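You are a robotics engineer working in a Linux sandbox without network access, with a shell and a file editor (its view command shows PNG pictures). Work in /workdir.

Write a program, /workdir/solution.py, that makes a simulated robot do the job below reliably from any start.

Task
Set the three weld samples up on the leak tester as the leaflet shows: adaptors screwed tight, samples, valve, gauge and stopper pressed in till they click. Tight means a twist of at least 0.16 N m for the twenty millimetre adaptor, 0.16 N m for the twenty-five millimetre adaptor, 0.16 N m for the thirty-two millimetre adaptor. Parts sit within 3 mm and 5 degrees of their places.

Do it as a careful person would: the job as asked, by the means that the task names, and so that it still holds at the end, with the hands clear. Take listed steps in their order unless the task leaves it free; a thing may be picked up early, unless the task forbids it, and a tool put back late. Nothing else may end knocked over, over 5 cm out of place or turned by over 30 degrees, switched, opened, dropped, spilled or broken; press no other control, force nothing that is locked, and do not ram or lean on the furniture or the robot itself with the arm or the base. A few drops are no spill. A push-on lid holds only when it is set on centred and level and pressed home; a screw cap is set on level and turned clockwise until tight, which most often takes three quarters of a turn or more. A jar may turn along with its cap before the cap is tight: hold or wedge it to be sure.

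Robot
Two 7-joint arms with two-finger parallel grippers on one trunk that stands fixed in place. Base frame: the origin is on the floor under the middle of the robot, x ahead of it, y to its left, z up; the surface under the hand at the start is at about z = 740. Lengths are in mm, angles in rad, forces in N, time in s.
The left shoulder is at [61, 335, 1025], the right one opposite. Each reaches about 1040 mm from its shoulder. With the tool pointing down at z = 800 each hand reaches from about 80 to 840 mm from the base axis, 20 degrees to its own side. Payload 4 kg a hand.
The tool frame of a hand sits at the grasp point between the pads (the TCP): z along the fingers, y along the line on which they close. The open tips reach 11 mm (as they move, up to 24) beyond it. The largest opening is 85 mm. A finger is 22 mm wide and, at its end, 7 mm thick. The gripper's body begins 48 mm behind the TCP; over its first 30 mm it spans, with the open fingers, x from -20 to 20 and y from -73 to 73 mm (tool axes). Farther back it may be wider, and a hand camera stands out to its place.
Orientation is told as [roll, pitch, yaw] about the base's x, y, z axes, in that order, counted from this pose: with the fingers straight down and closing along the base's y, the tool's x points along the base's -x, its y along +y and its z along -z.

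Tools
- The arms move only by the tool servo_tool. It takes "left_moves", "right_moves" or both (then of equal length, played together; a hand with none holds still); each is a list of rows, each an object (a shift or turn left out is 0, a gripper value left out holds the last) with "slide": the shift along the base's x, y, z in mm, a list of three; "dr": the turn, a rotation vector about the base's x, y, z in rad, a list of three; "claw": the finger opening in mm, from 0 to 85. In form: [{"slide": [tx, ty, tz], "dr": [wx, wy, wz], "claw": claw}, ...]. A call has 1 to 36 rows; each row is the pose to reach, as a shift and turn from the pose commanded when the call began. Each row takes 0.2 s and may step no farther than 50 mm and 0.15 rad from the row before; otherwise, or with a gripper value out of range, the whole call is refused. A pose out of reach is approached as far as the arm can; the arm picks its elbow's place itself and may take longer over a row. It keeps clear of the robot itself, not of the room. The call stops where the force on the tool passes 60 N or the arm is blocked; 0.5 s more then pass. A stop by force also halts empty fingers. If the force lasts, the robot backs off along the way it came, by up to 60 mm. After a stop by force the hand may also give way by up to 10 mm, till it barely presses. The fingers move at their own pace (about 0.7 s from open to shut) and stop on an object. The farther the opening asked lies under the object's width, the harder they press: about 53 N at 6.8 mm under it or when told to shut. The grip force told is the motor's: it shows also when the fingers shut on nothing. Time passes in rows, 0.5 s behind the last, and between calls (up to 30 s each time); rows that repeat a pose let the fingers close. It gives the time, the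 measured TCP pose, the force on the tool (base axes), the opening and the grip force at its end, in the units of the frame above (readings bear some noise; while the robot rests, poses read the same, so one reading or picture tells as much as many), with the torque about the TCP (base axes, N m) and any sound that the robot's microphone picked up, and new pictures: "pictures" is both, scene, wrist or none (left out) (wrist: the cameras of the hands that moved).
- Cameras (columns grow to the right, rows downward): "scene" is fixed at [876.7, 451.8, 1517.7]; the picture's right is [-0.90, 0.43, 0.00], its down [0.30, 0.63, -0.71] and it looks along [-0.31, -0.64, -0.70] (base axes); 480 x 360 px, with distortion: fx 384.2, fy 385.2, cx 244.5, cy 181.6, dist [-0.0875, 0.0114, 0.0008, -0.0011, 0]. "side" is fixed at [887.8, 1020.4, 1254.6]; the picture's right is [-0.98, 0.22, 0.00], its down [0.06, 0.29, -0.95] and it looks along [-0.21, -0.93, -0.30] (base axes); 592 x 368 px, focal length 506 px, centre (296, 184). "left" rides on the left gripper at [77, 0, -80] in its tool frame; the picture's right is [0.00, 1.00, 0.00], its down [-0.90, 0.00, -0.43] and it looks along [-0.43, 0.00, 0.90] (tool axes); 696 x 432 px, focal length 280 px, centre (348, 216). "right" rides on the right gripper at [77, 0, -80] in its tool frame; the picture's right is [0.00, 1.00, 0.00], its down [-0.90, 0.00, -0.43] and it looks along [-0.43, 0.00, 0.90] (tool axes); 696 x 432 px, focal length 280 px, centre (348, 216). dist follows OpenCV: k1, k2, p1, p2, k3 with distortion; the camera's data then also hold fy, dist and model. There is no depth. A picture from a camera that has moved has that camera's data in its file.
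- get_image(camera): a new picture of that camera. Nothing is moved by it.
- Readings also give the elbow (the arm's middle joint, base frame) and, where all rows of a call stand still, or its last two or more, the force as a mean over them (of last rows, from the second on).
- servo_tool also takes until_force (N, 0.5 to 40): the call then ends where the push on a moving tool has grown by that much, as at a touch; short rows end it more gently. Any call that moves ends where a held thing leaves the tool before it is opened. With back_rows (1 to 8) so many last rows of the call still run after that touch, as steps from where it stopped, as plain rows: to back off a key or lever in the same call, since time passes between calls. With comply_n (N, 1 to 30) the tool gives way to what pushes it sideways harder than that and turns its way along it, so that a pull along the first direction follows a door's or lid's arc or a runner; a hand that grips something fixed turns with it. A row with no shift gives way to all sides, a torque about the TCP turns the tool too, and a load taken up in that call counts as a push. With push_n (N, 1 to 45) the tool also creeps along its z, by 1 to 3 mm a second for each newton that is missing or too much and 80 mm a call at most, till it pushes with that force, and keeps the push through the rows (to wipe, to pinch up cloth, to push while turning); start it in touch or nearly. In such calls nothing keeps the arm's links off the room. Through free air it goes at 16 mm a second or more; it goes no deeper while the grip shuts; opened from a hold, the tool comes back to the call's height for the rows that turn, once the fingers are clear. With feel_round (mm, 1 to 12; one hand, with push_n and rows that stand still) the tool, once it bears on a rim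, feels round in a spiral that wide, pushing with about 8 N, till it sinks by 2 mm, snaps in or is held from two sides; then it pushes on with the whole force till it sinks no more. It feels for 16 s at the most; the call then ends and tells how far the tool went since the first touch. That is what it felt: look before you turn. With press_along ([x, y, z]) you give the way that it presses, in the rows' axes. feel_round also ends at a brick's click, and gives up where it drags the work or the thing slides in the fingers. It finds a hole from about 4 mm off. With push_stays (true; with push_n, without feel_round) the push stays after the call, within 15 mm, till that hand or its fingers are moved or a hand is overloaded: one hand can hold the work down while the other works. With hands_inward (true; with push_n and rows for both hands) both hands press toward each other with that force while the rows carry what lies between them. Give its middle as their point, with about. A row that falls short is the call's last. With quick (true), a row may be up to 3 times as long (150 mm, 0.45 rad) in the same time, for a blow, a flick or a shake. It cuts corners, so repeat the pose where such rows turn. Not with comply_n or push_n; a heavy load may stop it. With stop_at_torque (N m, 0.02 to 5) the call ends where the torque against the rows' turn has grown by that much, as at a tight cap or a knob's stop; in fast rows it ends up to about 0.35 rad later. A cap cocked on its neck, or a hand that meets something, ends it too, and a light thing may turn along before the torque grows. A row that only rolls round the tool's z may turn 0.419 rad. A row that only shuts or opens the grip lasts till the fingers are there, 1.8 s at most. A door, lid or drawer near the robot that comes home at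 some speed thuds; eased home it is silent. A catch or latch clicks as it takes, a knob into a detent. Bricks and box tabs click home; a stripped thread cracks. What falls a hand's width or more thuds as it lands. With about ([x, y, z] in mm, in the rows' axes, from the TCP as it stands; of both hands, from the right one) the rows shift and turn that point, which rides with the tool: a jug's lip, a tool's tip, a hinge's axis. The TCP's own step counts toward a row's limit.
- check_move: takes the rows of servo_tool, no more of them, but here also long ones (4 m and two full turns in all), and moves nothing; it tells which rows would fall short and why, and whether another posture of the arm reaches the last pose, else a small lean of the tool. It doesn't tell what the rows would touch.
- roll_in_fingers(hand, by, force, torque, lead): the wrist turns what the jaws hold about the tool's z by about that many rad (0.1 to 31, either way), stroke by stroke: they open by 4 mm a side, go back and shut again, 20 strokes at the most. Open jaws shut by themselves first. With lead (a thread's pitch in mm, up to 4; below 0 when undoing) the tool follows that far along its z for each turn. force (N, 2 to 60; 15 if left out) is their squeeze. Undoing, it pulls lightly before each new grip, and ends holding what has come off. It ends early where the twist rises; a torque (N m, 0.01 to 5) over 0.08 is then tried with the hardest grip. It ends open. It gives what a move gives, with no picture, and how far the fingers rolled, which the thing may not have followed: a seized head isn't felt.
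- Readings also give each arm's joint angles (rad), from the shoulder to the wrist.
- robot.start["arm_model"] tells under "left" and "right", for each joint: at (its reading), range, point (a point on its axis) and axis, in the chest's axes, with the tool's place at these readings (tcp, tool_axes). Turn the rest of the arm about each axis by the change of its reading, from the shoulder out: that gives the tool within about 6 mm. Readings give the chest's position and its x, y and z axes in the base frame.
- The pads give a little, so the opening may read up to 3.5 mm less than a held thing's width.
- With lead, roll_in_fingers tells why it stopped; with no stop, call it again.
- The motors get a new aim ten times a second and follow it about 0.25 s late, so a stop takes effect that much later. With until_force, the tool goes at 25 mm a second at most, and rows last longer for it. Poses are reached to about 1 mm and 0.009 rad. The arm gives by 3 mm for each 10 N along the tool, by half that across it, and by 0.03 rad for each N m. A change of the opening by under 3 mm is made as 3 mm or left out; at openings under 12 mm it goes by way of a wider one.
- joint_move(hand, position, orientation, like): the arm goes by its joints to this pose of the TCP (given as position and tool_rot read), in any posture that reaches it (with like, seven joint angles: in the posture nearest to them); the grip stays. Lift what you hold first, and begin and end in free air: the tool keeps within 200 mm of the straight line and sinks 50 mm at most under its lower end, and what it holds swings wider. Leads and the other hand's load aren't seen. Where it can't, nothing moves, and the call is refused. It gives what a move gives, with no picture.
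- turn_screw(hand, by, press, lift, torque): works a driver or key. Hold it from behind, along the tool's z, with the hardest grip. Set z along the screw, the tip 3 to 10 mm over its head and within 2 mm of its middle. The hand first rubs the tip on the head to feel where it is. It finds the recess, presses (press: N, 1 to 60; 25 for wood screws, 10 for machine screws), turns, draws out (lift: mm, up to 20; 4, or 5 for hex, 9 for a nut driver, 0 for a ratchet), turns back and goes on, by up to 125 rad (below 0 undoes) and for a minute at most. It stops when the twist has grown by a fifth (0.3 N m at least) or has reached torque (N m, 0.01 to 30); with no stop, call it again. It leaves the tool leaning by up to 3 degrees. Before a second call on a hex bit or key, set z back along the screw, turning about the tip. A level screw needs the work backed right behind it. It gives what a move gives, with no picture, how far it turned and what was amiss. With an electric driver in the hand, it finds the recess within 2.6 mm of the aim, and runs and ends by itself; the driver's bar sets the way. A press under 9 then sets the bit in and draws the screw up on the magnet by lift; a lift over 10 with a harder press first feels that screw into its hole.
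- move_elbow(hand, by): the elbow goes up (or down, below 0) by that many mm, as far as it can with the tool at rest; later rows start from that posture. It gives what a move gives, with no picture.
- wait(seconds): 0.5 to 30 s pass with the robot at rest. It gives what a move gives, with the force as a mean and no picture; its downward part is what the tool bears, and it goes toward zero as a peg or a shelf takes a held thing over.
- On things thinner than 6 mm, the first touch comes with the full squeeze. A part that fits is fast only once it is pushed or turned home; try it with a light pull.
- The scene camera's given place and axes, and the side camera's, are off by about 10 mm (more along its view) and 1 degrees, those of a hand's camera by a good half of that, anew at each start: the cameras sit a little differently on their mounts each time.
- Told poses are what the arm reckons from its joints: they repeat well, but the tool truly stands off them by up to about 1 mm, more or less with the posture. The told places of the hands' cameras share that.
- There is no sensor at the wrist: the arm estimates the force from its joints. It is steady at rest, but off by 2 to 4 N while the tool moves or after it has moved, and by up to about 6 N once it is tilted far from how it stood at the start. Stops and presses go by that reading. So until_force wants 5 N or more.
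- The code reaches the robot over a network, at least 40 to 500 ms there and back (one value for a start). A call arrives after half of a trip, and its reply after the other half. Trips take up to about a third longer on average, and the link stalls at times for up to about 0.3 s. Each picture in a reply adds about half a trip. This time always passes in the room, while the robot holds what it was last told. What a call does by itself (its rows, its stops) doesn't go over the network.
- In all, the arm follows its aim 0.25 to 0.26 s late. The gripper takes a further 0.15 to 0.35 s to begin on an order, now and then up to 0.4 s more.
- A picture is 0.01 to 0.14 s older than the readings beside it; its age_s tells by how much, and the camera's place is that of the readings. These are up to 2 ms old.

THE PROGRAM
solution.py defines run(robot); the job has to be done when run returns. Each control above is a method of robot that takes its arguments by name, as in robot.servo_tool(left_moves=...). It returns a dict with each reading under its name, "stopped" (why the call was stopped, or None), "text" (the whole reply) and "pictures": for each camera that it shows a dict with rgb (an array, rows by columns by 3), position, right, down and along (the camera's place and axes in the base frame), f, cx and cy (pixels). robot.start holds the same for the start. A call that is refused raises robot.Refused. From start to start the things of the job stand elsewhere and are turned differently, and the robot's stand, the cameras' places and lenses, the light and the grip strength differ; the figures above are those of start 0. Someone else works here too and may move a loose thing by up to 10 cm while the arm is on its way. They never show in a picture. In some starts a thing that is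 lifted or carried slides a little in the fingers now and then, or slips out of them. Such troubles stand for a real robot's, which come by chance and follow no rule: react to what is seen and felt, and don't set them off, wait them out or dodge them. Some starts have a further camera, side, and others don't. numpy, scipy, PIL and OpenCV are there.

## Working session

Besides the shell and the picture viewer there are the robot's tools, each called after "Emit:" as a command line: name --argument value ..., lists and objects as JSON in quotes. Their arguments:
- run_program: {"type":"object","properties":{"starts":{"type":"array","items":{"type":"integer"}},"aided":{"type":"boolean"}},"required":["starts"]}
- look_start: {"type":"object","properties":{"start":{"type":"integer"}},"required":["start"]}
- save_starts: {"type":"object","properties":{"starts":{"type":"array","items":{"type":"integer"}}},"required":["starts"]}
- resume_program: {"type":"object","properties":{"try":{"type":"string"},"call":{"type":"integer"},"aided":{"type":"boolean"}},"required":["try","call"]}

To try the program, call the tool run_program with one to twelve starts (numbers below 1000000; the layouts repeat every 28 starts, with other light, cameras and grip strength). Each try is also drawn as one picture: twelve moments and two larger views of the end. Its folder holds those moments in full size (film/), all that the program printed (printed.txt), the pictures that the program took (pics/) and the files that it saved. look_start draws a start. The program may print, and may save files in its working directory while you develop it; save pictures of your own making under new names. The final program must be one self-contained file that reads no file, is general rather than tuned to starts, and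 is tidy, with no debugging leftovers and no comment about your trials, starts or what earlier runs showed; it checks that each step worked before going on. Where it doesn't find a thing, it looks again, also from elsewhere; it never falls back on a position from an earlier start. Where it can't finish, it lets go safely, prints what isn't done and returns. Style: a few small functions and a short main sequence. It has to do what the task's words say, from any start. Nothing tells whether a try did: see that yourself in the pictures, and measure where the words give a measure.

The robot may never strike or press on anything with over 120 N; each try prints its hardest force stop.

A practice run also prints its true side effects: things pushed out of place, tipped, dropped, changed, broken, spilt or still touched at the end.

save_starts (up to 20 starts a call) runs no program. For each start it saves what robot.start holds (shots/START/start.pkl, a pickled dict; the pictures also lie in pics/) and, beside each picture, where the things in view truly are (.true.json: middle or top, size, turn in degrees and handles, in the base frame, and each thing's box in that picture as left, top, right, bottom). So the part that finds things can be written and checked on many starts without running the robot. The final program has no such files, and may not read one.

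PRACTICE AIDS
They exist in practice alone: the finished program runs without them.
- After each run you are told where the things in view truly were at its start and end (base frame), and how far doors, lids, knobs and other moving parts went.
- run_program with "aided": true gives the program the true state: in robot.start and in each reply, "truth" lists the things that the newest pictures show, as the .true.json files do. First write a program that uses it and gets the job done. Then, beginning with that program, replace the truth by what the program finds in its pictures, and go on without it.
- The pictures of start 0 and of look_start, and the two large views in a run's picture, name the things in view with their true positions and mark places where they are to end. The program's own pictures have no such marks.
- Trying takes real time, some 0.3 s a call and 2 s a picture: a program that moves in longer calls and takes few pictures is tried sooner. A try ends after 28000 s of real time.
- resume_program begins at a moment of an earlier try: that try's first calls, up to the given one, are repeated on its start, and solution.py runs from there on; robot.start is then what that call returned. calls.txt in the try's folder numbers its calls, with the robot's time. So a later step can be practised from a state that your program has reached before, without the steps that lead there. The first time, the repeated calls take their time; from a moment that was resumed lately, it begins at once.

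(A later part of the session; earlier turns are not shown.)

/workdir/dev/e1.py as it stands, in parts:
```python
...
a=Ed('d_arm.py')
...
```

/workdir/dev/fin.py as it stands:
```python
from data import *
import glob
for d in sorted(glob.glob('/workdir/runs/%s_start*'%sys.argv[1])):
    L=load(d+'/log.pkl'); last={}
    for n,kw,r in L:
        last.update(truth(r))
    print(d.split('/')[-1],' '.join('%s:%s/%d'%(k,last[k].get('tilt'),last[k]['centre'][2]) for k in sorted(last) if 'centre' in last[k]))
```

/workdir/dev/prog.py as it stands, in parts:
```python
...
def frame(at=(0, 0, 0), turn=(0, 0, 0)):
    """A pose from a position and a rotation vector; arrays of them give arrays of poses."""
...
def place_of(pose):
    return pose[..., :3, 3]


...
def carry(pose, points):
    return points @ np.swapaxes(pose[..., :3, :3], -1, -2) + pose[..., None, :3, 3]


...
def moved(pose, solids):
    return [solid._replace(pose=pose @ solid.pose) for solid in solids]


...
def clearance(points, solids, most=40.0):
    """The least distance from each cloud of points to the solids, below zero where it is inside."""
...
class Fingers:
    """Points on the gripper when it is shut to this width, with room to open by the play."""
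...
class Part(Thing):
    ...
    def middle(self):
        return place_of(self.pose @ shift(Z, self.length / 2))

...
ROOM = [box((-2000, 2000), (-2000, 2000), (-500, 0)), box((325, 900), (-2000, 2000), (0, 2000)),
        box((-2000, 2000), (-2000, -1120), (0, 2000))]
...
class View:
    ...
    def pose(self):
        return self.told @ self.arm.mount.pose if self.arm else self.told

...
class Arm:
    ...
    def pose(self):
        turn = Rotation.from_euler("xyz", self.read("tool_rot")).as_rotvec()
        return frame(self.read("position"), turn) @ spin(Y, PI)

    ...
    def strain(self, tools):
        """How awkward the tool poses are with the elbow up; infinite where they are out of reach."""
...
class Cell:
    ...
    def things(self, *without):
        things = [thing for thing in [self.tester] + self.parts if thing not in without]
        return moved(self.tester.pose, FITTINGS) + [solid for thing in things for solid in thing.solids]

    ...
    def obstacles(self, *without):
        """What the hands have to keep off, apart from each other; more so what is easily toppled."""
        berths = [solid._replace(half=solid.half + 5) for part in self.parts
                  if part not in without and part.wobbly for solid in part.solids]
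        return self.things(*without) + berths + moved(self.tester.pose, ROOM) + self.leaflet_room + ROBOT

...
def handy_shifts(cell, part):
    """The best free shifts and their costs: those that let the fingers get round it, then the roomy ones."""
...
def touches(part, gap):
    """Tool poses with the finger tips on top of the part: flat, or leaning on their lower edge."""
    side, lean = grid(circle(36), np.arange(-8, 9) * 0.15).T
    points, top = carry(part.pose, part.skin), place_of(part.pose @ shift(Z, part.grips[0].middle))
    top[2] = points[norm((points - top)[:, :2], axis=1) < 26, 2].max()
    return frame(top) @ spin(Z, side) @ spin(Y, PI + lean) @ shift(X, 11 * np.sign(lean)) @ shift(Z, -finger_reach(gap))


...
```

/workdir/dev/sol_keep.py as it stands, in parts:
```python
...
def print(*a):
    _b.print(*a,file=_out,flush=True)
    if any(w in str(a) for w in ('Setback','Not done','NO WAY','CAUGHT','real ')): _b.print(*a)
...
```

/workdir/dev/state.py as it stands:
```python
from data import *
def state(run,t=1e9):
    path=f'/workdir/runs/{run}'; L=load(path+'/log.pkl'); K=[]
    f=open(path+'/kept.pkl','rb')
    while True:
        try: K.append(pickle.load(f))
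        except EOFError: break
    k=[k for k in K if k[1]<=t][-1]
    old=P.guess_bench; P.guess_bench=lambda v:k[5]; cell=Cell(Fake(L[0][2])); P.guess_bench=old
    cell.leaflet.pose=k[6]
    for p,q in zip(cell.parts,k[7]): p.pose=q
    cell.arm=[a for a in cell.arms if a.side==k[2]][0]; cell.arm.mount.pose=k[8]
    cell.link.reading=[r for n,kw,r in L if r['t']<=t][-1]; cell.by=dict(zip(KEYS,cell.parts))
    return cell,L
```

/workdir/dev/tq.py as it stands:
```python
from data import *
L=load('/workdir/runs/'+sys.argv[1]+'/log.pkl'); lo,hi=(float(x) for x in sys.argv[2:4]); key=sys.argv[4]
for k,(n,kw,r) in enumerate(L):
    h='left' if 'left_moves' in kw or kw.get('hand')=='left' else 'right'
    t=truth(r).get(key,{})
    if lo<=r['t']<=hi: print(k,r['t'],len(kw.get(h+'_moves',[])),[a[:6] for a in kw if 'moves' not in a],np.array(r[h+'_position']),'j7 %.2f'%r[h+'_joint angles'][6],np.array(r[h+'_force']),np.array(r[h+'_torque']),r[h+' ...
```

Emit:
run_program --starts '[28,30,31,34,36,37,38,41,44,45,46,48]' --aided true

```text
start 28: the program ran to its end; ended at 1118 s after 345 calls; force stops 0; side effects: none; picture: runs/025_start28/film.png
truly, at the start (base frame, mm): twenty millimetre adaptor middle [499.0, -189.0, 756.0], turned 4.0 degrees; twenty millimetre weld sample middle [825.0, -77.0, 753.0], turned 29.0 degrees; bleed valve middle [578.0, -139.0, 755.0], turned 14.0 degrees; twenty-five millimetre adaptor middle [419.0, -172.0, 756.0], turned -26.0 degrees; twenty-five millimetre weld sample middle [644.0, 93.0, 756.0], turned 147.0 degrees; pressure gauge middle [632.0, -293.0, 755.0], turned -4.0 degrees; thirty-two millimetre adaptor middle [958.0, -117.0, 756.0], turned 11.0 degrees; thirty-two millimetre weld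 sample middle [582.0, -9.0, 760.0], turned 63.0 degrees; blanking stopper middle [359.0, -357.0, 760.0], turned -55.0 degrees; leaflet middle [784.0, -343.0, 873.0], turned -135.0 degrees
truly, at the end (base frame, mm): twenty millimetre adaptor middle [696.0, -110.0, 790.0], turned -66.0 degrees; twenty millimetre weld sample middle [825.0, -77.0, 753.0], turned 29.0 degrees; bleed valve middle [578.0, -139.0, 755.0], turned 14.0 degrees; twenty-five millimetre adaptor middle [633.0, -173.0, 790.0], turned -119.0 degrees; twenty-five millimetre weld sample middle [644.0, 93.0, 756.0], turned 147.0 degrees; pressure gauge middle [632.0, -293.0, 755.0], turned -4.0 degrees; thirty-two millimetre adaptor middle [949.0, -116.0, 756.0], turned -1.0 degrees; thirty-two millimetre weld sample middle [582.0, -9.0, 760.0], turned 63.0 degrees; blanking stopper middle [359.0, -357.0, 760.0], turned -55.0 degrees; leaflet middle [784.0, -343.0, 873.0], turned -135.0 degrees
Setback at 339 s: found no way to take the 32 mm adaptor
Setback at 400 s: found no way to take the 32 mm adaptor
Setback at 457 s: found no way to take the 32 mm adaptor
Setback at 515 s: found no way to take the 32 mm adaptor
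Setback at 567 s: found no way to take the 32 mm adaptor
Setback at 614 s: found no way to take the 32 mm adaptor
Setback at 661 s: found no way to take the 32 mm adaptor
Setback at 720 s: found no way to take the 32 mm adaptor
Setback at 764 s: found no way to take the 32 mm adaptor
Setback at 814 s: found no way to take the 32 mm adaptor
Setback at 854 s: found no way to take the 32 mm adaptor
Setback at 912 s: found no way to take the 32 mm adaptor
Setback at 951 s: found no way to take the 32 mm adaptor
Setback at 1008 s: found no way to take the 32 mm adaptor
Setback at 1049 s: found no way to take the 32 mm adaptor
Setback at 1104 s: found no way to take the 32 mm adaptor
Not done: 32 mm sample, 25 mm sample, 20 mm sample, 32 mm adaptor, valve, gauge, stopper
real 956 cpu 210 00:02:34

start 30: the program ran to its end; ended at 1232 s after 407 calls; force stops 0; side effects: none; picture: runs/025_start30/film.png
truly, at the start (base frame, mm): twenty millimetre adaptor middle [433.0, -136.0, 756.0], turned 112.0 degrees; twenty millimetre weld sample middle [554.0, 297.0, 754.0], turned 53.0 degrees; bleed valve middle [684.0, 3.0, 755.0], turned 167.0 degrees; twenty-five millimetre adaptor middle [456.0, 264.0, 756.0], turned -46.0 degrees; twenty-five millimetre weld sample middle [733.0, 270.0, 756.0], turned 47.0 degrees; pressure gauge middle [554.0, -108.0, 755.0], turned -30.0 degrees; thirty-two millimetre adaptor middle [685.0, 138.0, 756.0], turned -143.0 degrees; thirty-two millimetre weld sample middle [427.0, -32.0, 760.0], turned -74.0 degrees; blanking stopper middle [633.0, -171.0, 765.0], turned 64.0 degrees
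truly, at the end (base frame, mm): twenty millimetre adaptor middle [620.0, 65.0, 790.0], turned -33.0 degrees; twenty millimetre weld sample middle [620.0, 65.0, 830.0], turned 114.0 degrees; bleed valve middle [620.0, 65.0, 889.0], turned 123.0 degrees; twenty-five millimetre adaptor middle [620.0, -25.0, 790.0], turned 137.0 degrees; twenty-five millimetre weld sample middle [620.0, -25.0, 836.0], turned -153.0 degrees; pressure gauge middle [620.0, -25.0, 913.0], turned -90.0 degrees; thirty-two millimetre adaptor middle [620.0, -115.0, 790.0], turned 147.0 degrees; thirty-two millimetre weld sample middle [620.0, -115.0, 833.0], turned -164.0 degrees; blanking stopper middle [620.0, -115.0, 887.0], turned 85.0 degrees; leaflet middle [845.0, -24.0, 873.0], turned -89.0 degrees
real 983 cpu 58 00:02:44

start 31: the program ran to its end; ended at 1214 s after 443 calls; force stops 0; side effects: none; picture: runs/025_start31/film.png
truly, at the start (base frame, mm): twenty millimetre adaptor middle [668.0, 173.0, 756.0], turned 55.0 degrees; twenty millimetre weld sample middle [826.0, 73.0, 753.0], turned 121.0 degrees; bleed valve middle [477.0, -249.0, 755.0], turned -175.0 degrees; twenty-five millimetre adaptor middle [804.0, 104.0, 756.0], turned 153.0 degrees; twenty-five millimetre weld sample middle [533.0, 158.0, 756.0], turned 165.0 degrees; pressure gauge middle [744.0, 28.0, 755.0], turned -55.0 degrees; thirty-two millimetre adaptor middle [627.0, 222.0, 756.0], turned -51.0 degrees; thirty-two millimetre weld sample middle [575.0, 58.0, 760.0], turned 172.0 degrees; blanking stopper middle [472.0, 74.0, 760.0], turned -2.0 degrees; leaflet middle [811.0, -101.0, 873.0], turned -134.0 degrees
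truly, at the end (base frame, mm): twenty millimetre adaptor middle [697.0, 102.0, 790.0], turned 157.0 degrees; twenty millimetre weld sample middle [697.0, 102.0, 830.0], turned 139.0 degrees; bleed valve middle [697.0, 102.0, 890.0], turned 149.0 degrees; twenty-five millimetre adaptor middle [633.0, 39.0, 790.0], turned 90.0 degrees; twenty-five millimetre weld sample middle [633.0, 39.0, 836.0], turned 135.0 degrees; pressure gauge middle [633.0, 39.0, 913.0], turned -135.0 degrees; thirty-two millimetre adaptor middle [569.0, -25.0, 790.0], turned 99.0 degrees; thirty-two millimetre weld sample middle [569.0, -25.0, 833.0], turned -139.0 degrees; blanking stopper middle [569.0, -25.0, 887.0], turned -118.0 degrees; leaflet middle [811.0, -101.0, 873.0], turned -134.0 degrees
Setback at 678 s: the left hand fell short: stopped in row 4 (left hand): the held thing left the tool; the commanded pose is now the measured one
real 955 cpu 87 00:01:58

start 34: the program ran to its end; ended at 1125 s after 416 calls; force stops 0; side effects: none; picture: runs/025_start34/film.png
truly, at the start (base frame, mm): twenty millimetre adaptor middle [386.0, 94.0, 756.0], turned -20.0 degrees; twenty millimetre weld sample middle [585.0, 43.0, 754.0], turned 82.0 degrees; bleed valve middle [343.0, -45.0, 755.0], turned 41.0 degrees; twenty-five millimetre adaptor middle [471.0, 26.0, 756.0], turned 96.0 degrees; twenty-five millimetre weld sample middle [576.0, 176.0, 756.0], turned 74.0 degrees; pressure gauge middle [429.0, -94.0, 755.0], turned -25.0 degrees; thirty-two millimetre adaptor middle [368.0, -181.0, 756.0], turned -94.0 degrees; thirty-two millimetre weld sample middle [611.0, 290.0, 760.0], turned -4.0 degrees; blanking stopper middle [597.0, -65.0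, 760.0], turned 154.0 degrees; leaflet middle [740.0, -7.0, 873.0], turned -89.0 degrees
truly, at the end (base frame, mm): twenty millimetre adaptor middle [520.0, 65.0, 790.0], turned -99.0 degrees; twenty millimetre weld sample middle [520.0, 65.0, 830.0], turned 102.0 degrees; bleed valve middle [520.0, 65.0, 889.0], turned 105.0 degrees; twenty-five millimetre adaptor middle [520.0, -25.0, 790.0], turned -90.0 degrees; twenty-five millimetre weld sample middle [520.0, -25.0, 836.0], turned -63.0 degrees; pressure gauge middle [520.0, -25.0, 913.0], turned -90.0 degrees; thirty-two millimetre adaptor middle [520.0, -115.0, 790.0], turned -28.0 degrees; thirty-two millimetre weld sample middle [520.0, -115.0, 833.0], turned -50.0 degrees; blanking stopper middle [520.0, -115.0, 887.0], turned 174.0 degrees; leaflet middle [740.0, -7.0, 873.0], turned -89.0 degrees
Setback at 87 s: the right hand fell short: stopped in row 4 (right hand): the held thing left the tool; the commanded pose is now the measured one
Setback at 573 s: the right hand has no free way
Setback at 651 s: the right hand has no free way
real 890 cpu 93 00:00:52

start 36: the program ran to its end; ended at 1149 s after 415 calls; force stops 0; side effects: none; picture: runs/025_start36/film.png
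truly, at the start (base frame, mm): twenty millimetre adaptor middle [402.0, 65.0, 756.0], turned 138.0 degrees; twenty millimetre weld sample middle [517.0, 59.0, 754.0], turned 130.0 degrees; bleed valve middle [330.0, -23.0, 755.0], turned -37.0 degrees; twenty-five millimetre adaptor middle [565.0, 125.0, 756.0], turned -42.0 degrees; twenty-five millimetre weld sample middle [677.0, 198.0, 756.0], turned 84.0 degrees; pressure gauge middle [347.0, -131.0, 755.0], turned -93.0 degrees; thirty-two millimetre adaptor middle [537.0, 203.0, 756.0], turned 12.0 degrees; thirty-two millimetre weld sample middle [788.0, 105.0, 760.0], turned 96.0 degrees; blanking stopper middle [506.0, -257.0, 760.0], turned 120.0 degrees; leaflet middle [790.0, -118.0, 873.0], turned -135.0 degrees
truly, at the end (base frame, mm): twenty millimetre adaptor middle [697.0, 102.0, 790.0], turned 8.0 degrees; twenty millimetre weld sample middle [697.0, 102.0, 830.0], turned 106.0 degrees; bleed valve middle [697.0, 102.0, 889.0], turned 101.0 degrees; twenty-five millimetre adaptor middle [633.0, 39.0, 790.0], turned -120.0 degrees; twenty-five millimetre weld sample middle [633.0, 39.0, 836.0], turned 102.0 degrees; pressure gauge middle [633.0, 39.0, 913.0], turned -135.0 degrees; thirty-two millimetre adaptor middle [569.0, -25.0, 790.0], turned -84.0 degrees; thirty-two millimetre weld sample middle [569.0, -25.0, 833.0], turned -67.0 degrees; blanking stopper middle [569.0, -25.0, 887.0], turned 143.0 degrees
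Setback at 280 s: the left hand fell short: stopped in row 5 (left hand): the held thing left the tool; the commanded pose is now the measured one
Setback at 346 s: the left hand fell short: stopped in row 4 (left hand): the held thing left the tool; the commanded pose is now the measured one
Setback at 859 s: the left hand fell short: stopped in row 4 (left hand): the held thing left the tool; the commanded pose is now the measured one
real 880 cpu 71 00:01:01

start 37: the program ran to its end; ended at 1194 s after 453 calls; force stops 0; side effects: none; picture: runs/025_start37/film.png
truly, at the start (base frame, mm): twenty millimetre adaptor middle [272.0, 526.0, 756.0], turned 14.0 degrees; twenty millimetre weld sample middle [469.0, 402.0, 782.0], turned 93.0 degrees; bleed valve middle [240.0, 263.0, 755.0], turned 18.0 degrees; twenty-five millimetre adaptor middle [480.0, 272.0, 756.0], turned 174.0 degrees; twenty-five millimetre weld sample middle [277.0, 445.0, 756.0], turned 148.0 degrees; pressure gauge middle [323.0, 247.0, 755.0], turned 64.0 degrees; thirty-two millimetre adaptor middle [403.0, 758.0, 756.0], turned 166.0 degrees; thirty-two millimetre weld sample middle [275.0, 746.0, 759.0], turned -62.0 degrees; blanking stopper middle [242.0, 320.0, 760.0], turned -84.0 degrees; leaflet middle [620.0, 431.0, 873.0], turned -90.0 degrees
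truly, at the end (base frame, mm): twenty millimetre adaptor middle [420.0, 515.0, 790.0], turned -21.0 degrees; twenty millimetre weld sample middle [420.0, 515.0, 830.0], turned 143.0 degrees; bleed valve middle [420.0, 515.0, 889.0], turned -94.0 degrees; twenty-five millimetre adaptor middle [420.0, 425.0, 790.0], turned 9.0 degrees; twenty-five millimetre weld sample middle [420.0, 425.0, 836.0], turned -75.0 degrees; pressure gauge middle [420.0, 425.0, 913.0], turned -90.0 degrees; thirty-two millimetre adaptor middle [420.0, 335.0, 790.0], turned -6.0 degrees; thirty-two millimetre weld sample middle [420.0, 335.0, 833.0], turned -90.0 degrees; blanking stopper middle [420.0, 335.0, 887.0], turned -155.0 degrees; leaflet middle [620.0, 431.0, 873.0], turned -90.0 degrees
Setback at 936 s: the fingers don't hold the valve
real 929 cpu 65 00:01:50

start 38: the program ran to its end; ended at 983 s after 335 calls; force stops 0; side effects: none; picture: runs/025_start38/film.png
truly, at the start (base frame, mm): twenty millimetre adaptor middle [486.0, -149.0, 756.0], turned 93.0 degrees; twenty millimetre weld sample middle [282.0, 148.0, 753.0], turned 153.0 degrees; bleed valve middle [316.0, -27.0, 755.0], turned 178.0 degrees; twenty-five millimetre adaptor middle [354.0, -141.0, 756.0], turned 42.0 degrees; twenty-five millimetre weld sample middle [535.0, 147.0, 756.0], turned -160.0 degrees; pressure gauge middle [518.0, -289.0, 755.0], turned 36.0 degrees; thirty-two millimetre adaptor middle [407.0, 180.0, 756.0], turned 67.0 degrees; thirty-two millimetre weld sample middle [323.0, 370.0, 759.0], turned -113.0 degrees; blanking stopper middle [538.0, -68.0, 760.0], turned -59.0 degrees; leaflet middle [690.0, 44.0, 873.0], turned -90.0 degrees
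truly, at the end (base frame, mm): twenty millimetre adaptor middle [470.0, 115.0, 790.0], turned 69.0 degrees; twenty millimetre weld sample middle [470.0, 115.0, 830.0], turned 86.0 degrees; bleed valve middle [470.0, 115.0, 889.0], turned 89.0 degrees; twenty-five millimetre adaptor middle [470.0, 25.0, 790.0], turned 130.0 degrees; twenty-five millimetre weld sample middle [470.0, 25.0, 836.0], turned 62.0 degrees; pressure gauge middle [470.0, 25.0, 913.0], turned -90.0 degrees; thirty-two millimetre adaptor middle [470.0, -65.0, 790.0], turned 158.0 degrees; thirty-two millimetre weld sample middle [470.0, -65.0, 833.0], turned -118.0 degrees; blanking stopper middle [470.0, -65.0, 887.0], turned 116.0 degrees; leaflet middle [690.0, 44.0, 873.0], turned -90.0 degrees
real 765 cpu 43 23:59:23

start 41: the program ran to its end; ended at 979 s after 356 calls; force stops 0; side effects: none; picture: runs/025_start41/film.png
truly, at the start (base frame, mm): twenty millimetre adaptor middle [352.0, -244.0, 756.0], turned 168.0 degrees; twenty millimetre weld sample middle [425.0, 130.0, 754.0], turned 170.0 degrees; bleed valve middle [420.0, 33.0, 755.0], turned 123.0 degrees; twenty-five millimetre adaptor middle [347.0, -15.0, 756.0], turned 53.0 degrees; twenty-five millimetre weld sample middle [585.0, 232.0, 756.0], turned 37.0 degrees; pressure gauge middle [552.0, -81.0, 756.0], turned -69.0 degrees; thirty-two millimetre adaptor middle [445.0, -97.0, 756.0], turned 66.0 degrees; thirty-two millimetre weld sample middle [392.0, 221.0, 759.0], turned 164.0 degrees; blanking stopper middle [645.0, -249.0, 760.0], turned 15.0 degrees; leaflet middle [742.0, 75.0, 873.0], turned -90.0 degrees
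truly, at the end (base frame, mm): twenty millimetre adaptor middle [520.0, 165.0, 790.0], turned 98.0 degrees; twenty millimetre weld sample middle [520.0, 165.0, 830.0], turned 116.0 degrees; bleed valve middle [520.0, 165.0, 889.0], turned 88.0 degrees; twenty-five millimetre adaptor middle [520.0, 75.0, 790.0], turned 119.0 degrees; twenty-five millimetre weld sample middle [520.0, 75.0, 836.0], turned 85.0 degrees; pressure gauge middle [520.0, 75.0, 913.0], turned -90.0 degrees; thirty-two millimetre adaptor middle [520.0, -15.0, 790.0], turned -92.0 degrees; thirty-two millimetre weld sample middle [520.0, -15.0, 833.0], turned -122.0 degrees; blanking stopper middle [520.0, -15.0, 887.0], turned -39.0 degrees; leaflet middle [742.0, 75.0, 873.0], turned -90.0 degrees
real 765 cpu 41 23:59:06

start 44: the program ran to its end; ended at 886 s after 312 calls; force stops 0; side effects: none; picture: runs/025_start44/film.png
truly, at the start (base frame, mm): twenty millimetre adaptor middle [587.0, 217.0, 756.0], turned -87.0 degrees; twenty millimetre weld sample middle [444.0, 654.0, 753.0], turned 60.0 degrees; bleed valve middle [351.0, 184.0, 755.0], turned -113.0 degrees; twenty-five millimetre adaptor middle [430.0, 163.0, 756.0], turned 175.0 degrees; twenty-five millimetre weld sample middle [334.0, 444.0, 756.0], turned -117.0 degrees; pressure gauge middle [560.0, 19.0, 755.0], turned -101.0 degrees; thirty-two millimetre adaptor middle [442.0, 391.0, 756.0], turned 108.0 degrees; thirty-two millimetre weld sample middle [499.0, 513.0, 760.0], turned 95.0 degrees; blanking stopper middle [384.0, 2.0, 760.0], turned -40.0 degrees; leaflet middle [739.0, 314.0, 873.0], turned -89.0 degrees
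truly, at the end (base frame, mm): twenty millimetre adaptor middle [520.0, 415.0, 790.0], turned -165.0 degrees; twenty millimetre weld sample middle [520.0, 415.0, 830.0], turned 147.0 degrees; bleed valve middle [520.0, 415.0, 889.0], turned 90.0 degrees; twenty-five millimetre adaptor middle [520.0, 325.0, 790.0], turned 66.0 degrees; twenty-five millimetre weld sample middle [520.0, 325.0, 836.0], turned -116.0 degrees; pressure gauge middle [520.0, 325.0, 913.0], turned -90.0 degrees; thirty-two millimetre adaptor middle [520.0, 235.0, 790.0], turned -144.0 degrees; thirty-two millimetre weld sample middle [520.0, 235.0, 833.0], turned -117.0 degrees; blanking stopper middle [520.0, 235.0, 887.0], turned -111.0 degrees; leaflet middle [739.0, 314.0, 873.0], turned -89.0 degrees
real 708 cpu 40 23:57:50

start 45: the program ran to its end; ended at 1259 s after 409 calls; force stops 0; side effects: none; picture: runs/025_start45/film.png
truly, at the start (base frame, mm): twenty millimetre adaptor middle [300.0, 579.0, 756.0], turned -14.0 degrees; twenty millimetre weld sample middle [399.0, 694.0, 755.0], turned 110.0 degrees; bleed valve middle [266.0, 232.0, 755.0], turned 88.0 degrees; twenty-five millimetre adaptor middle [255.0, 852.0, 756.0], turned 63.0 degrees; twenty-five millimetre weld sample middle [543.0, 857.0, 756.0], turned 53.0 degrees; pressure gauge middle [357.0, 477.0, 755.0], turned 144.0 degrees; thirty-two millimetre adaptor middle [328.0, 377.0, 756.0], turned -82.0 degrees; thirty-two millimetre weld sample middle [472.0, 576.0, 759.0], turned -163.0 degrees; blanking stopper middle [418.0, 198.0, 760.0], turned -26.0 degrees; leaflet middle [635.0, 560.0, 873.0], turned -86.0 degrees
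truly, at the end (base frame, mm): twenty millimetre adaptor middle [420.0, 615.0, 790.0], turned -153.0 degrees; twenty millimetre weld sample middle [420.0, 615.0, 830.0], turned 162.0 degrees; bleed valve middle [420.0, 615.0, 889.0], turned 139.0 degrees; twenty-five millimetre adaptor middle [420.0, 525.0, 790.0], turned 139.0 degrees; twenty-five millimetre weld sample middle [420.0, 525.0, 836.0], turned 109.0 degrees; pressure gauge middle [420.0, 525.0, 913.0], turned -89.0 degrees; thirty-two millimetre adaptor middle [420.0, 435.0, 790.0], turned 164.0 degrees; thirty-two millimetre weld sample middle [420.0, 435.0, 833.0], turned -102.0 degrees; blanking stopper middle [420.0, 435.0, 887.0], turned -12.0 degrees; leaflet middle [635.0, 560.0, 873.0], turned -86.0 degrees
Setback at 851 s: the 20 mm sample doesn't go in
real 1009 cpu 74 00:02:52

start 46: the program ran to its end; ended at 995 s after 392 calls; force stops 0; side effects: none; picture: runs/025_start46/film.png
truly, at the start (base frame, mm): twenty millimetre adaptor middle [594.0, 50.0, 756.0], turned 95.0 degrees; twenty millimetre weld sample middle [804.0, 29.0, 754.0], turned -149.0 degrees; bleed valve middle [481.0, -230.0, 755.0], turned -65.0 degrees; twenty-five millimetre adaptor middle [767.0, -9.0, 756.0], turned 66.0 degrees; twenty-five millimetre weld sample middle [687.0, 139.0, 756.0], turned 105.0 degrees; pressure gauge middle [483.0, 4.0, 755.0], turned 20.0 degrees; thirty-two millimetre adaptor middle [602.0, 191.0, 756.0], turned -66.0 degrees; thirty-two millimetre weld sample middle [720.0, 299.0, 759.0], turned 33.0 degrees; blanking stopper middle [617.0, -117.0, 760.0], turned 104.0 degrees
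truly, at the end (base frame, mm): twenty millimetre adaptor middle [732.0, 67.0, 790.0], turned -25.0 degrees; twenty millimetre weld sample middle [732.0, 67.0, 830.0], turned -3.0 degrees; bleed valve middle [732.0, 67.0, 889.0], turned 140.0 degrees; twenty-five millimetre adaptor middle [668.0, 3.0, 790.0], turned 37.0 degrees; twenty-five millimetre weld sample middle [668.0, 3.0, 836.0], turned 94.0 degrees; pressure gauge middle [668.0, 3.0, 913.0], turned -136.0 degrees; thirty-two millimetre adaptor middle [605.0, -60.0, 790.0], turned 77.0 degrees; thirty-two millimetre weld sample middle [605.0, -60.0, 833.0], turned -137.0 degrees; blanking stopper middle [605.0, -60.0, 887.0], turned -1.0 degrees; leaflet middle [825.0, -153.0, 873.0], turned -135.0 degrees
real 809 cpu 46 00:00:06

start 48: the program ran to its end; ended at 1105 s after 384 calls; force stops 0; side effects: none; picture: runs/025_start48/film.png
truly, at the start (base frame, mm): twenty millimetre adaptor middle [348.0, -297.0, 756.0], turned -54.0 degrees; twenty millimetre weld sample middle [422.0, 136.0, 754.0], turned -3.0 degrees; bleed valve middle [482.0, -331.0, 755.0], turned 104.0 degrees; twenty-five millimetre adaptor middle [457.0, -148.0, 756.0], turned 177.0 degrees; twenty-five millimetre weld sample middle [436.0, 318.0, 756.0], turned 76.0 degrees; pressure gauge middle [580.0, 38.0, 755.0], turned -18.0 degrees; thirty-two millimetre adaptor middle [598.0, -146.0, 756.0], turned 150.0 degrees; thirty-two millimetre weld sample middle [407.0, -67.0, 760.0], turned -74.0 degrees; blanking stopper middle [347.0, -222.0, 760.0], turned -4.0 degrees; leaflet middle [742.0, -25.0, 873.0], turned -90.0 degrees
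truly, at the end (base frame, mm): twenty millimetre adaptor middle [520.0, 65.0, 790.0], turned 86.0 degrees; twenty millimetre weld sample middle [520.0, 65.0, 830.0], turned -13.0 degrees; bleed valve middle [520.0, 65.0, 889.0], turned 134.0 degrees; twenty-five millimetre adaptor middle [520.0, -25.0, 790.0], turned -78.0 degrees; twenty-five millimetre weld sample middle [520.0, -25.0, 836.0], turned 87.0 degrees; pressure gauge middle [520.0, -25.0, 913.0], turned -90.0 degrees; thirty-two millimetre adaptor middle [520.0, -115.0, 790.0], turned 102.0 degrees; thirty-two millimetre weld sample middle [520.0, -115.0, 833.0], turned -124.0 degrees; blanking stopper middle [520.0, -115.0, 887.0], turned -156.0 degrees; leaflet middle [742.0, -25.0, 873.0], turned -90.0 degrees
Setback at 187 s: the 32 mm adaptor isn't where it was
real 883 cpu 69 00:01:22
```

```bash
cd /workdir/dev; python3 fin.py 025; grep -v -E "found|seen|turn " ../runs/025_start28/dev.txt | cut -c1-170 | head -60; grep "32 mm adaptor" ../runs/025_start28/dev.txt | head -20
```

```text
025_start28 a20:0/790 a25:0/790 a32:0/756 gau:96/755 leaf:0/873 s20:85/753 s25:86/756 s32:85/760 sto:0/760 val:89/755
025_start30 a20:0/790 a25:0/790 a32:0/790 gau:0/913 leaf:0/873 s20:0/830 s25:0/836 s32:0/833 sto:0/887 val:0/889
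025_start31 a20:0/790 a25:0/790 a32:0/790 gau:0/913 leaf:0/873 s20:0/830 s25:0/836 s32:0/833 sto:0/887 val:0/890
025_start34 a20:0/790 a25:0/790 a32:0/790 gau:0/913 leaf:0/873 s20:0/830 s25:0/836 s32:0/833 sto:0/887 val:0/889
025_start36 a20:0/790 a25:0/790 a32:0/790 gau:0/913 leaf:0/873 s20:0/830 s25:0/836 s32:0/833 sto:0/887 val:0/889
025_start37 a20:0/790 a25:0/790 a32:0/790 gau:0/913 leaf:0/873 s20:0/830 s25:0/836 s32:0/833 sto:0/887 val:1/889
025_start38 a20:0/790 a25:0/790 a32:0/790 gau:0/913 leaf:0/873 s20:0/830 s25:0/836 s32:0/833 sto:0/887 val:0/889
025_start41 a20:0/790 a25:0/790 a32:0/790 gau:0/913 leaf:0/873 s20:0/830 s25:0/836 s32:0/833 sto:0/887 val:0/889
025_start44 a20:0/790 a25:0/790 a32:0/790 gau:0/913 leaf:0/873 s20:0/830 s25:0/836 s32:0/833 sto:0/887 val:0/889
025_start45 a20:0/790 a25:0/790 a32:0/790 gau:0/913 leaf:0/873 s20:0/830 s25:0/836 s32:0/833 sto:0/887 val:0/889
025_start46 a20:0/790 a25:0/790 a32:0/790 gau:0/913 leaf:0/873 s20:0/830 s25:0/836 s32:0/833 sto:0/887 val:0/889
025_start48 a20:0/790 a25:0/790 a32:0/790 gau:0/913 leaf:0/873 s20:0/830 s25:0/836 s32:0/833 sto:0/887 val:0/889
calibrated right 6 0.49
53 fit_part 25 mm adaptor right 39 0.2 [0. 0.]
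  again 0.31 0.6
  descend 75.8 [-0.66 -0.25  0.15] F [-0.4  0.8  0.9] T 0.05 gap 47.1 0.2  
  descend 82.8 [-1.03 -1.62  5.85] F [-2.4  0.  -2.9] T 0.06 gap 38.7 42.4 (right hand): the force on the to 
  descend 83.9 [-1.03 -1.62  5.85] F [-0.9 -0.1 -1.4] T 0.07 gap 38.7 42.8 (right hand): the force on the to 
   twist 0.05 0.68 -0.08 
176 fit_part 20 mm adaptor right 34 0.3 [0. 0.]
  again 0.29 1.0
  descend 183.0 [ 0.93  0.34 -0.23] F [0.9 0.8 1.3] T 0.03 gap 42.0 0.1  
  descend 190.4 [-1.95 -1.17  7.07] F [-5.7 -0.5 -1. ] T 0.07 gap 33.6 35.2 (right hand): the force on the to 
  descend 191.4 [-1.95 -1.17  7.07] F [-2.8  0.6  0.7] T 0.06 gap 33.6 45.1 (right hand): the force on the to 
   twist 0.06 0.63 0.02 
280 drag_part 32 mm adaptor right 33.0 5.7 [60. 60.]
  again 0.47 0.8
  descend 289.7 [ 0.42 -0.59  4.3 ] F [-3.2  0.9  2.6] T 0.12 gap 33.3 0.0 (right hand): the force on the to 
  descend 290.6 [ 0.42 -0.59  4.1 ] F [-2.1 -1.   6.6] T 0.09 gap 33.3 0.3  
  dragged [-50.81  21.05   0.  ] 296.2 [ -1.68  -0.7  -11.3 ] F [-1.2 -0.6  3.8] T -0.04 gap 33.3 0.1  
calibrated right 6 0.45
calibrated right 6 0.52
calibrated right 6 0.49
calibrated right 6 0.49
calibrated right 6 0.5
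calibrated right 6 0.46
calibrated right 6 0.5
calibrated right 6 0.47
calibrated right 6 0.51
calibrated right 6 0.47
calibrated right 6 0.5
calibrated right 6 0.45
calibrated right 6 0.53
calibrated right 6 0.46
calibrated right 6 0.5
calibrated right 6 0.45
Not done: 32 mm sample, 25 mm sample, 20 mm sample, 32 mm adaptor, valve, gauge, stopper
real 956 cpu 210 00:02:34
  found 32 mm adaptor 0.4 [ 960.36 -114.43  755.99]
280 drag_part 32 mm adaptor right 33.0 5.7 [60. 60.]
  found 32 mm adaptor 0.38 [ 950.91 -113.71  755.97]
Setback at 339 s: found no way to take the 32 mm adaptor
  found 32 mm adaptor 0.4 [ 951.71 -113.26  755.97]
Setback at 400 s: found no way to take the 32 mm adaptor
  found 32 mm adaptor 0.38 [ 951.07 -113.53  755.95]
Setback at 457 s: found no way to take the 32 mm adaptor
  found 32 mm adaptor 0.37 [ 951.67 -113.76  755.93]
Setback at 515 s: found no way to take the 32 mm adaptor
  found 32 mm adaptor 0.36 [ 951.6  -113.44  755.92]
Setback at 567 s: found no way to take the 32 mm adaptor
  found 32 mm adaptor 0.39 [ 951.61 -113.42  755.91]
Setback at 614 s: found no way to take the 32 mm adaptor
  found 32 mm adaptor 0.36 [ 951.96 -113.52  755.9 ]
Setback at 661 s: found no way to take the 32 mm adaptor
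  found 32 mm adaptor 0.37 [ 951.33 -113.74  755.88]
Setback at 720 s: found no way to take the 32 mm adaptor
  found 32 mm adaptor 0.36 [ 951.61 -113.79  755.88]
Setback at 764 s: found no way to take the 32 mm adaptor
```

View /workdir/runs/025_start28/film.png

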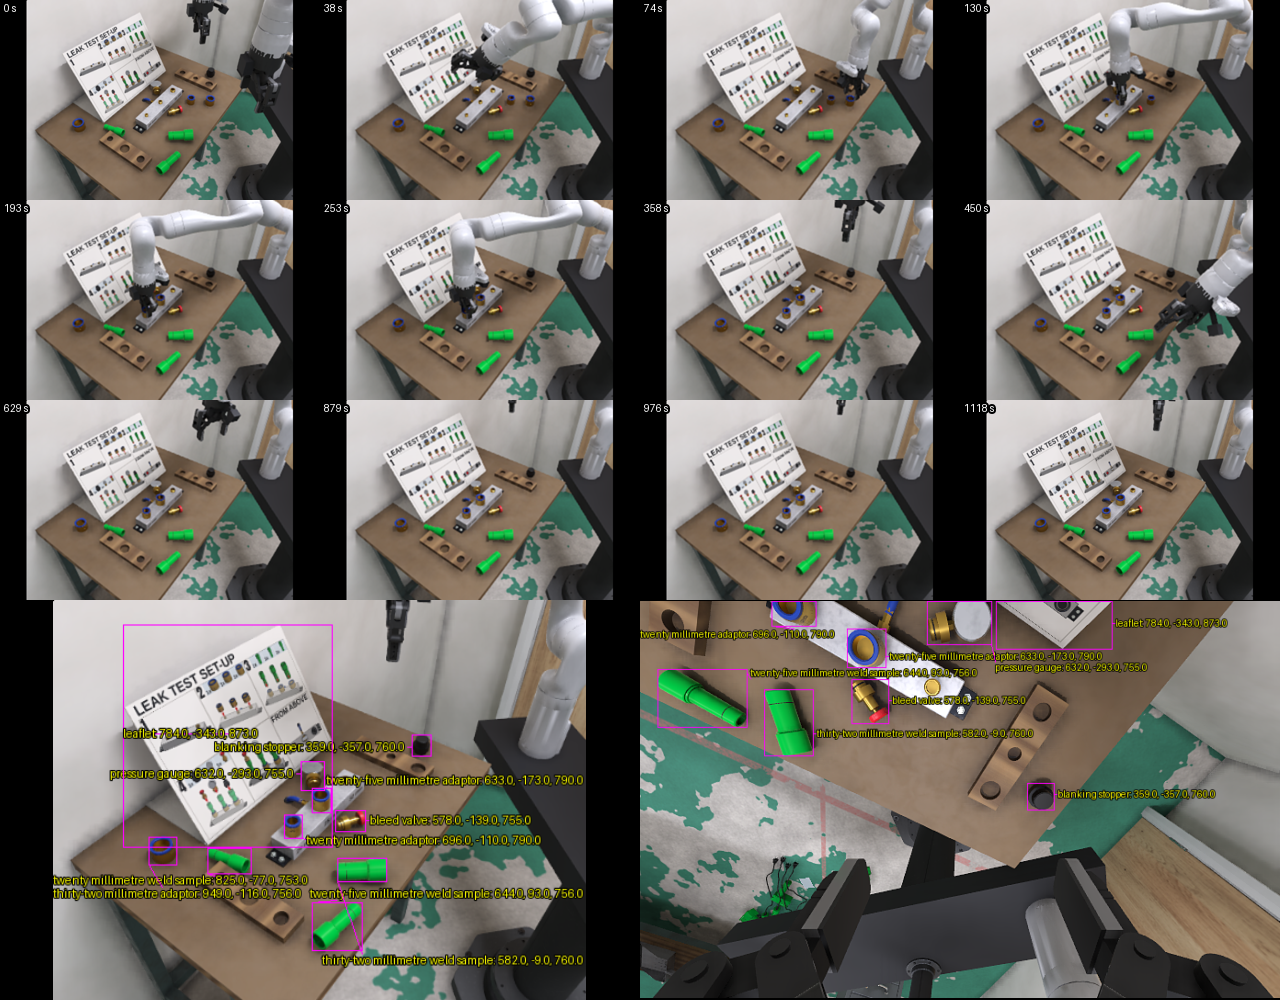

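```bash
cd /workdir/dev; cat > t47.py <<'EOF'
from state import *
cell,L=state('025_start28',300)
cell.link.reading=[r for n,kw,r in L if r['t']<=339][-1]
cell.arm.calibrated=True
for k in ('a25','a20'): cell.by[k].done=True
p=cell.by['a32']; print(p.middle, [a.shoulder for a in cell.arms], cell.arms[0].lengths)
p.pose=frame([950.91,-113.71,755.97]-p.middle)@p.pose
print(carry(inv(cell.tester.pose),p.middle[None]), carry(inv(cell.tester.pose),cell.by['s20'].middle[None]))
ch=P.choose
def choose(cell,options):
    print('   options',len(options),[(round(m.cost,1),m.arm.side[0],round(np.degrees(np.arccos(-(m.part.pose@m.hold)[2,2])))) for m in sorted(options,key=lambda m:m.cost)[:5]]); return ch(cell,options)
P.choose=choose
for f in (plan_fitting,plan_clearing,plan_dragging):
    t=time.time(); m=f(cell,p); print(' ',f.__name__, m and (m.cost,m.arm.side, (place_of(m.goal)-place_of(p.pose))), time.time()-t)
print(handy_shifts(cell,p)[1][:10],handy_shifts(cell,p)[0][:10])
grip=p.grips[0]
def why(tools,grip):
    lean=np.degrees(np.arccos(-tools[:,2,2])).round()
    for l in np.unique(lean):
        T=tools[lean==l]; 
        for arm in cell.arms:
            ok=np.isfinite(arm.strain(T))
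            if not ok.any(): continue
            out=[]
            for name,ob in (('things',cell.things(p)),('room',moved(cell.tester.pose,ROOM)),('leaf',cell.leaflet_room),('all',cell.obstacles(p))):
                f=clearance(carry(T[ok],grip.fingers),ob,7); b=clearance(carry(T[ok],grip.body),ob,25); out.append((name,int(((f>1.5)&(b>6)).sum())))
            print(l,arm.side,len(T),ok.sum(),out)
why(p.pose@grip.holds,grip); print('tips'); why(touches(p,p.crown),Fingers(p.crown,0))
EOF
python3 t47.py; python3 tq.py 025_start28 280 300 a32
```

```text
[ 959.55 -114.58  755.99] [array([  60.37,  335.59, 1024.8 ]), array([  56.33, -333.91, 1024.8 ])] [420.73 314.46 309.5 ]
[[183.12 264.31  15.98]] [[ 67.31 204.19  13.58]]
   options 0 []
  plan_fitting None 0.013210535049438477
   options 0 []
  plan_clearing None 0.14386773109436035
   options 31 [(np.float64(7.9), 'l', 69), (np.float64(8.0), 'l', 69), (np.float64(8.0), 'l', 69), (np.float64(8.0), 'l', 69), (np.float64(8.0), 'l', 69)]
  plan_dragging None 0.25606751441955566
[2.16 2.16 2.17 2.18 2.2  2.21 2.23 2.25 2.26 2.26] [[  0.    50.     0.  ]
 [-19.13  46.19   0.  ]
 [-21.05  50.81   0.  ]
 [-17.22  41.57   0.  ]
 [-15.31  36.96   0.  ]
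 [  0.    45.     0.  ]
 [-22.96  55.43   0.  ]
 [ 19.13  46.19   0.  ]
 [  0.    55.     0.  ]
 [  0.    40.     0.  ]]
40.0 right 768 88 [('things', 88), ('room', 38), ('leaf', 0), ('all', 0)]
50.0 right 816 128 [('things', 100), ('room', 43), ('leaf', 0), ('all', 0)]
60.0 right 864 144 [('things', 65), ('room', 32), ('leaf', 0), ('all', 0)]
75.0 left 864 40 [('things', 0), ('room', 0), ('leaf', 6), ('all', 0)]
75.0 right 864 108 [('things', 40), ('room', 0), ('leaf', 0), ('all', 0)]
90.0 right 720 58 [('things', 28), ('room', 0), ('leaf', 0), ('all', 0)]
tips
43.0 right 72 10 [('things', 10), ('room', 10), ('leaf', 0), ('all', 0)]
52.0 right 72 10 [('things', 8), ('room', 10), ('leaf', 0), ('all', 0)]
60.0 right 72 12 [('things', 10), ('room', 12), ('leaf', 0), ('all', 0)]
69.0 left 72 4 [('things', 2), ('room', 2), ('leaf', 2), ('all', 1)]
69.0 right 72 12 [('things', 10), ('room', 6), ('leaf', 0), ('all', 0)]
82 284.6 16 [] [ 946.  -108.9  848.3] j7 -1.23 [-1.5  0.3  1.9] [0.3  0.12 0.03] 33.3   [ 958. -117.  756.] 11.0 0
83 285.4 1 ['pictur'] [ 946.1 -109.4  848.4] j7 -1.23 [-2.  -0.1  2.4] [0.29 0.12 0.  ] 33.3   [ 958. -117.  756.] 11.0 0
84 287.1 1 [] [ 945.1 -109.7  828.3] j7 -1.26 [ 0.  -1.1  1.7] [0.4  0.2  0.24] 33.3   [ 958. -117.  756.] 11.0 0
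85 289.7 1 ['until_'] [ 946.  -110.1  793.5] j7 -1.30 [-3.2  0.9  2.6] [ 0.19 -0.05  0.12] 33.3 row 1   [ 958. -117.  756.] 11.0 0
86 290.6 1 ['until_'] [ 946.  -110.1  793.3] j7 -1.32 [-2.1 -1.   6.6] [0.23 0.14 0.09] 33.3   [ 958. -117.  756.] 11.0 0
87 291.8 3 ['push_n', 'press_'] [ 946.  -110.1  793.3] j7 -1.32 [-1.8 -1.1  6.9] [0.27 0.13 0.11] 33.3   [ 958. -117.  756.] 11.0 0
88 296.2 19 ['push_n', 'press_'] [893.9 -89.  781.9] j7 -1.42 [-1.2 -0.6  3.8] [ 0.52  0.31 -0.04] 33.3   [ 949. -116.  756.] -1.0 0
89 297.0 1 [] [894.5 -88.  802.1] j7 -1.39 [-1.7 -0.1  1. ] [ 0.12 -0.1   0.05] 33.3   [ 949. -116.  756.] -1.0 0
90 299.8 1 ['until_'] [895.3 -86.4 838. ] j7 -1.34 [-3.2 -1.   1.7] [ 0.36 -0.19  0.  ] 33.3   [ 949. -116.  756.] -1.0 0/workdir/dev/t47.py:18: RuntimeWarning: invalid value encountered in arccos
  lean=np.degrees(np.arccos(-tools[:,2,2])).round()
```

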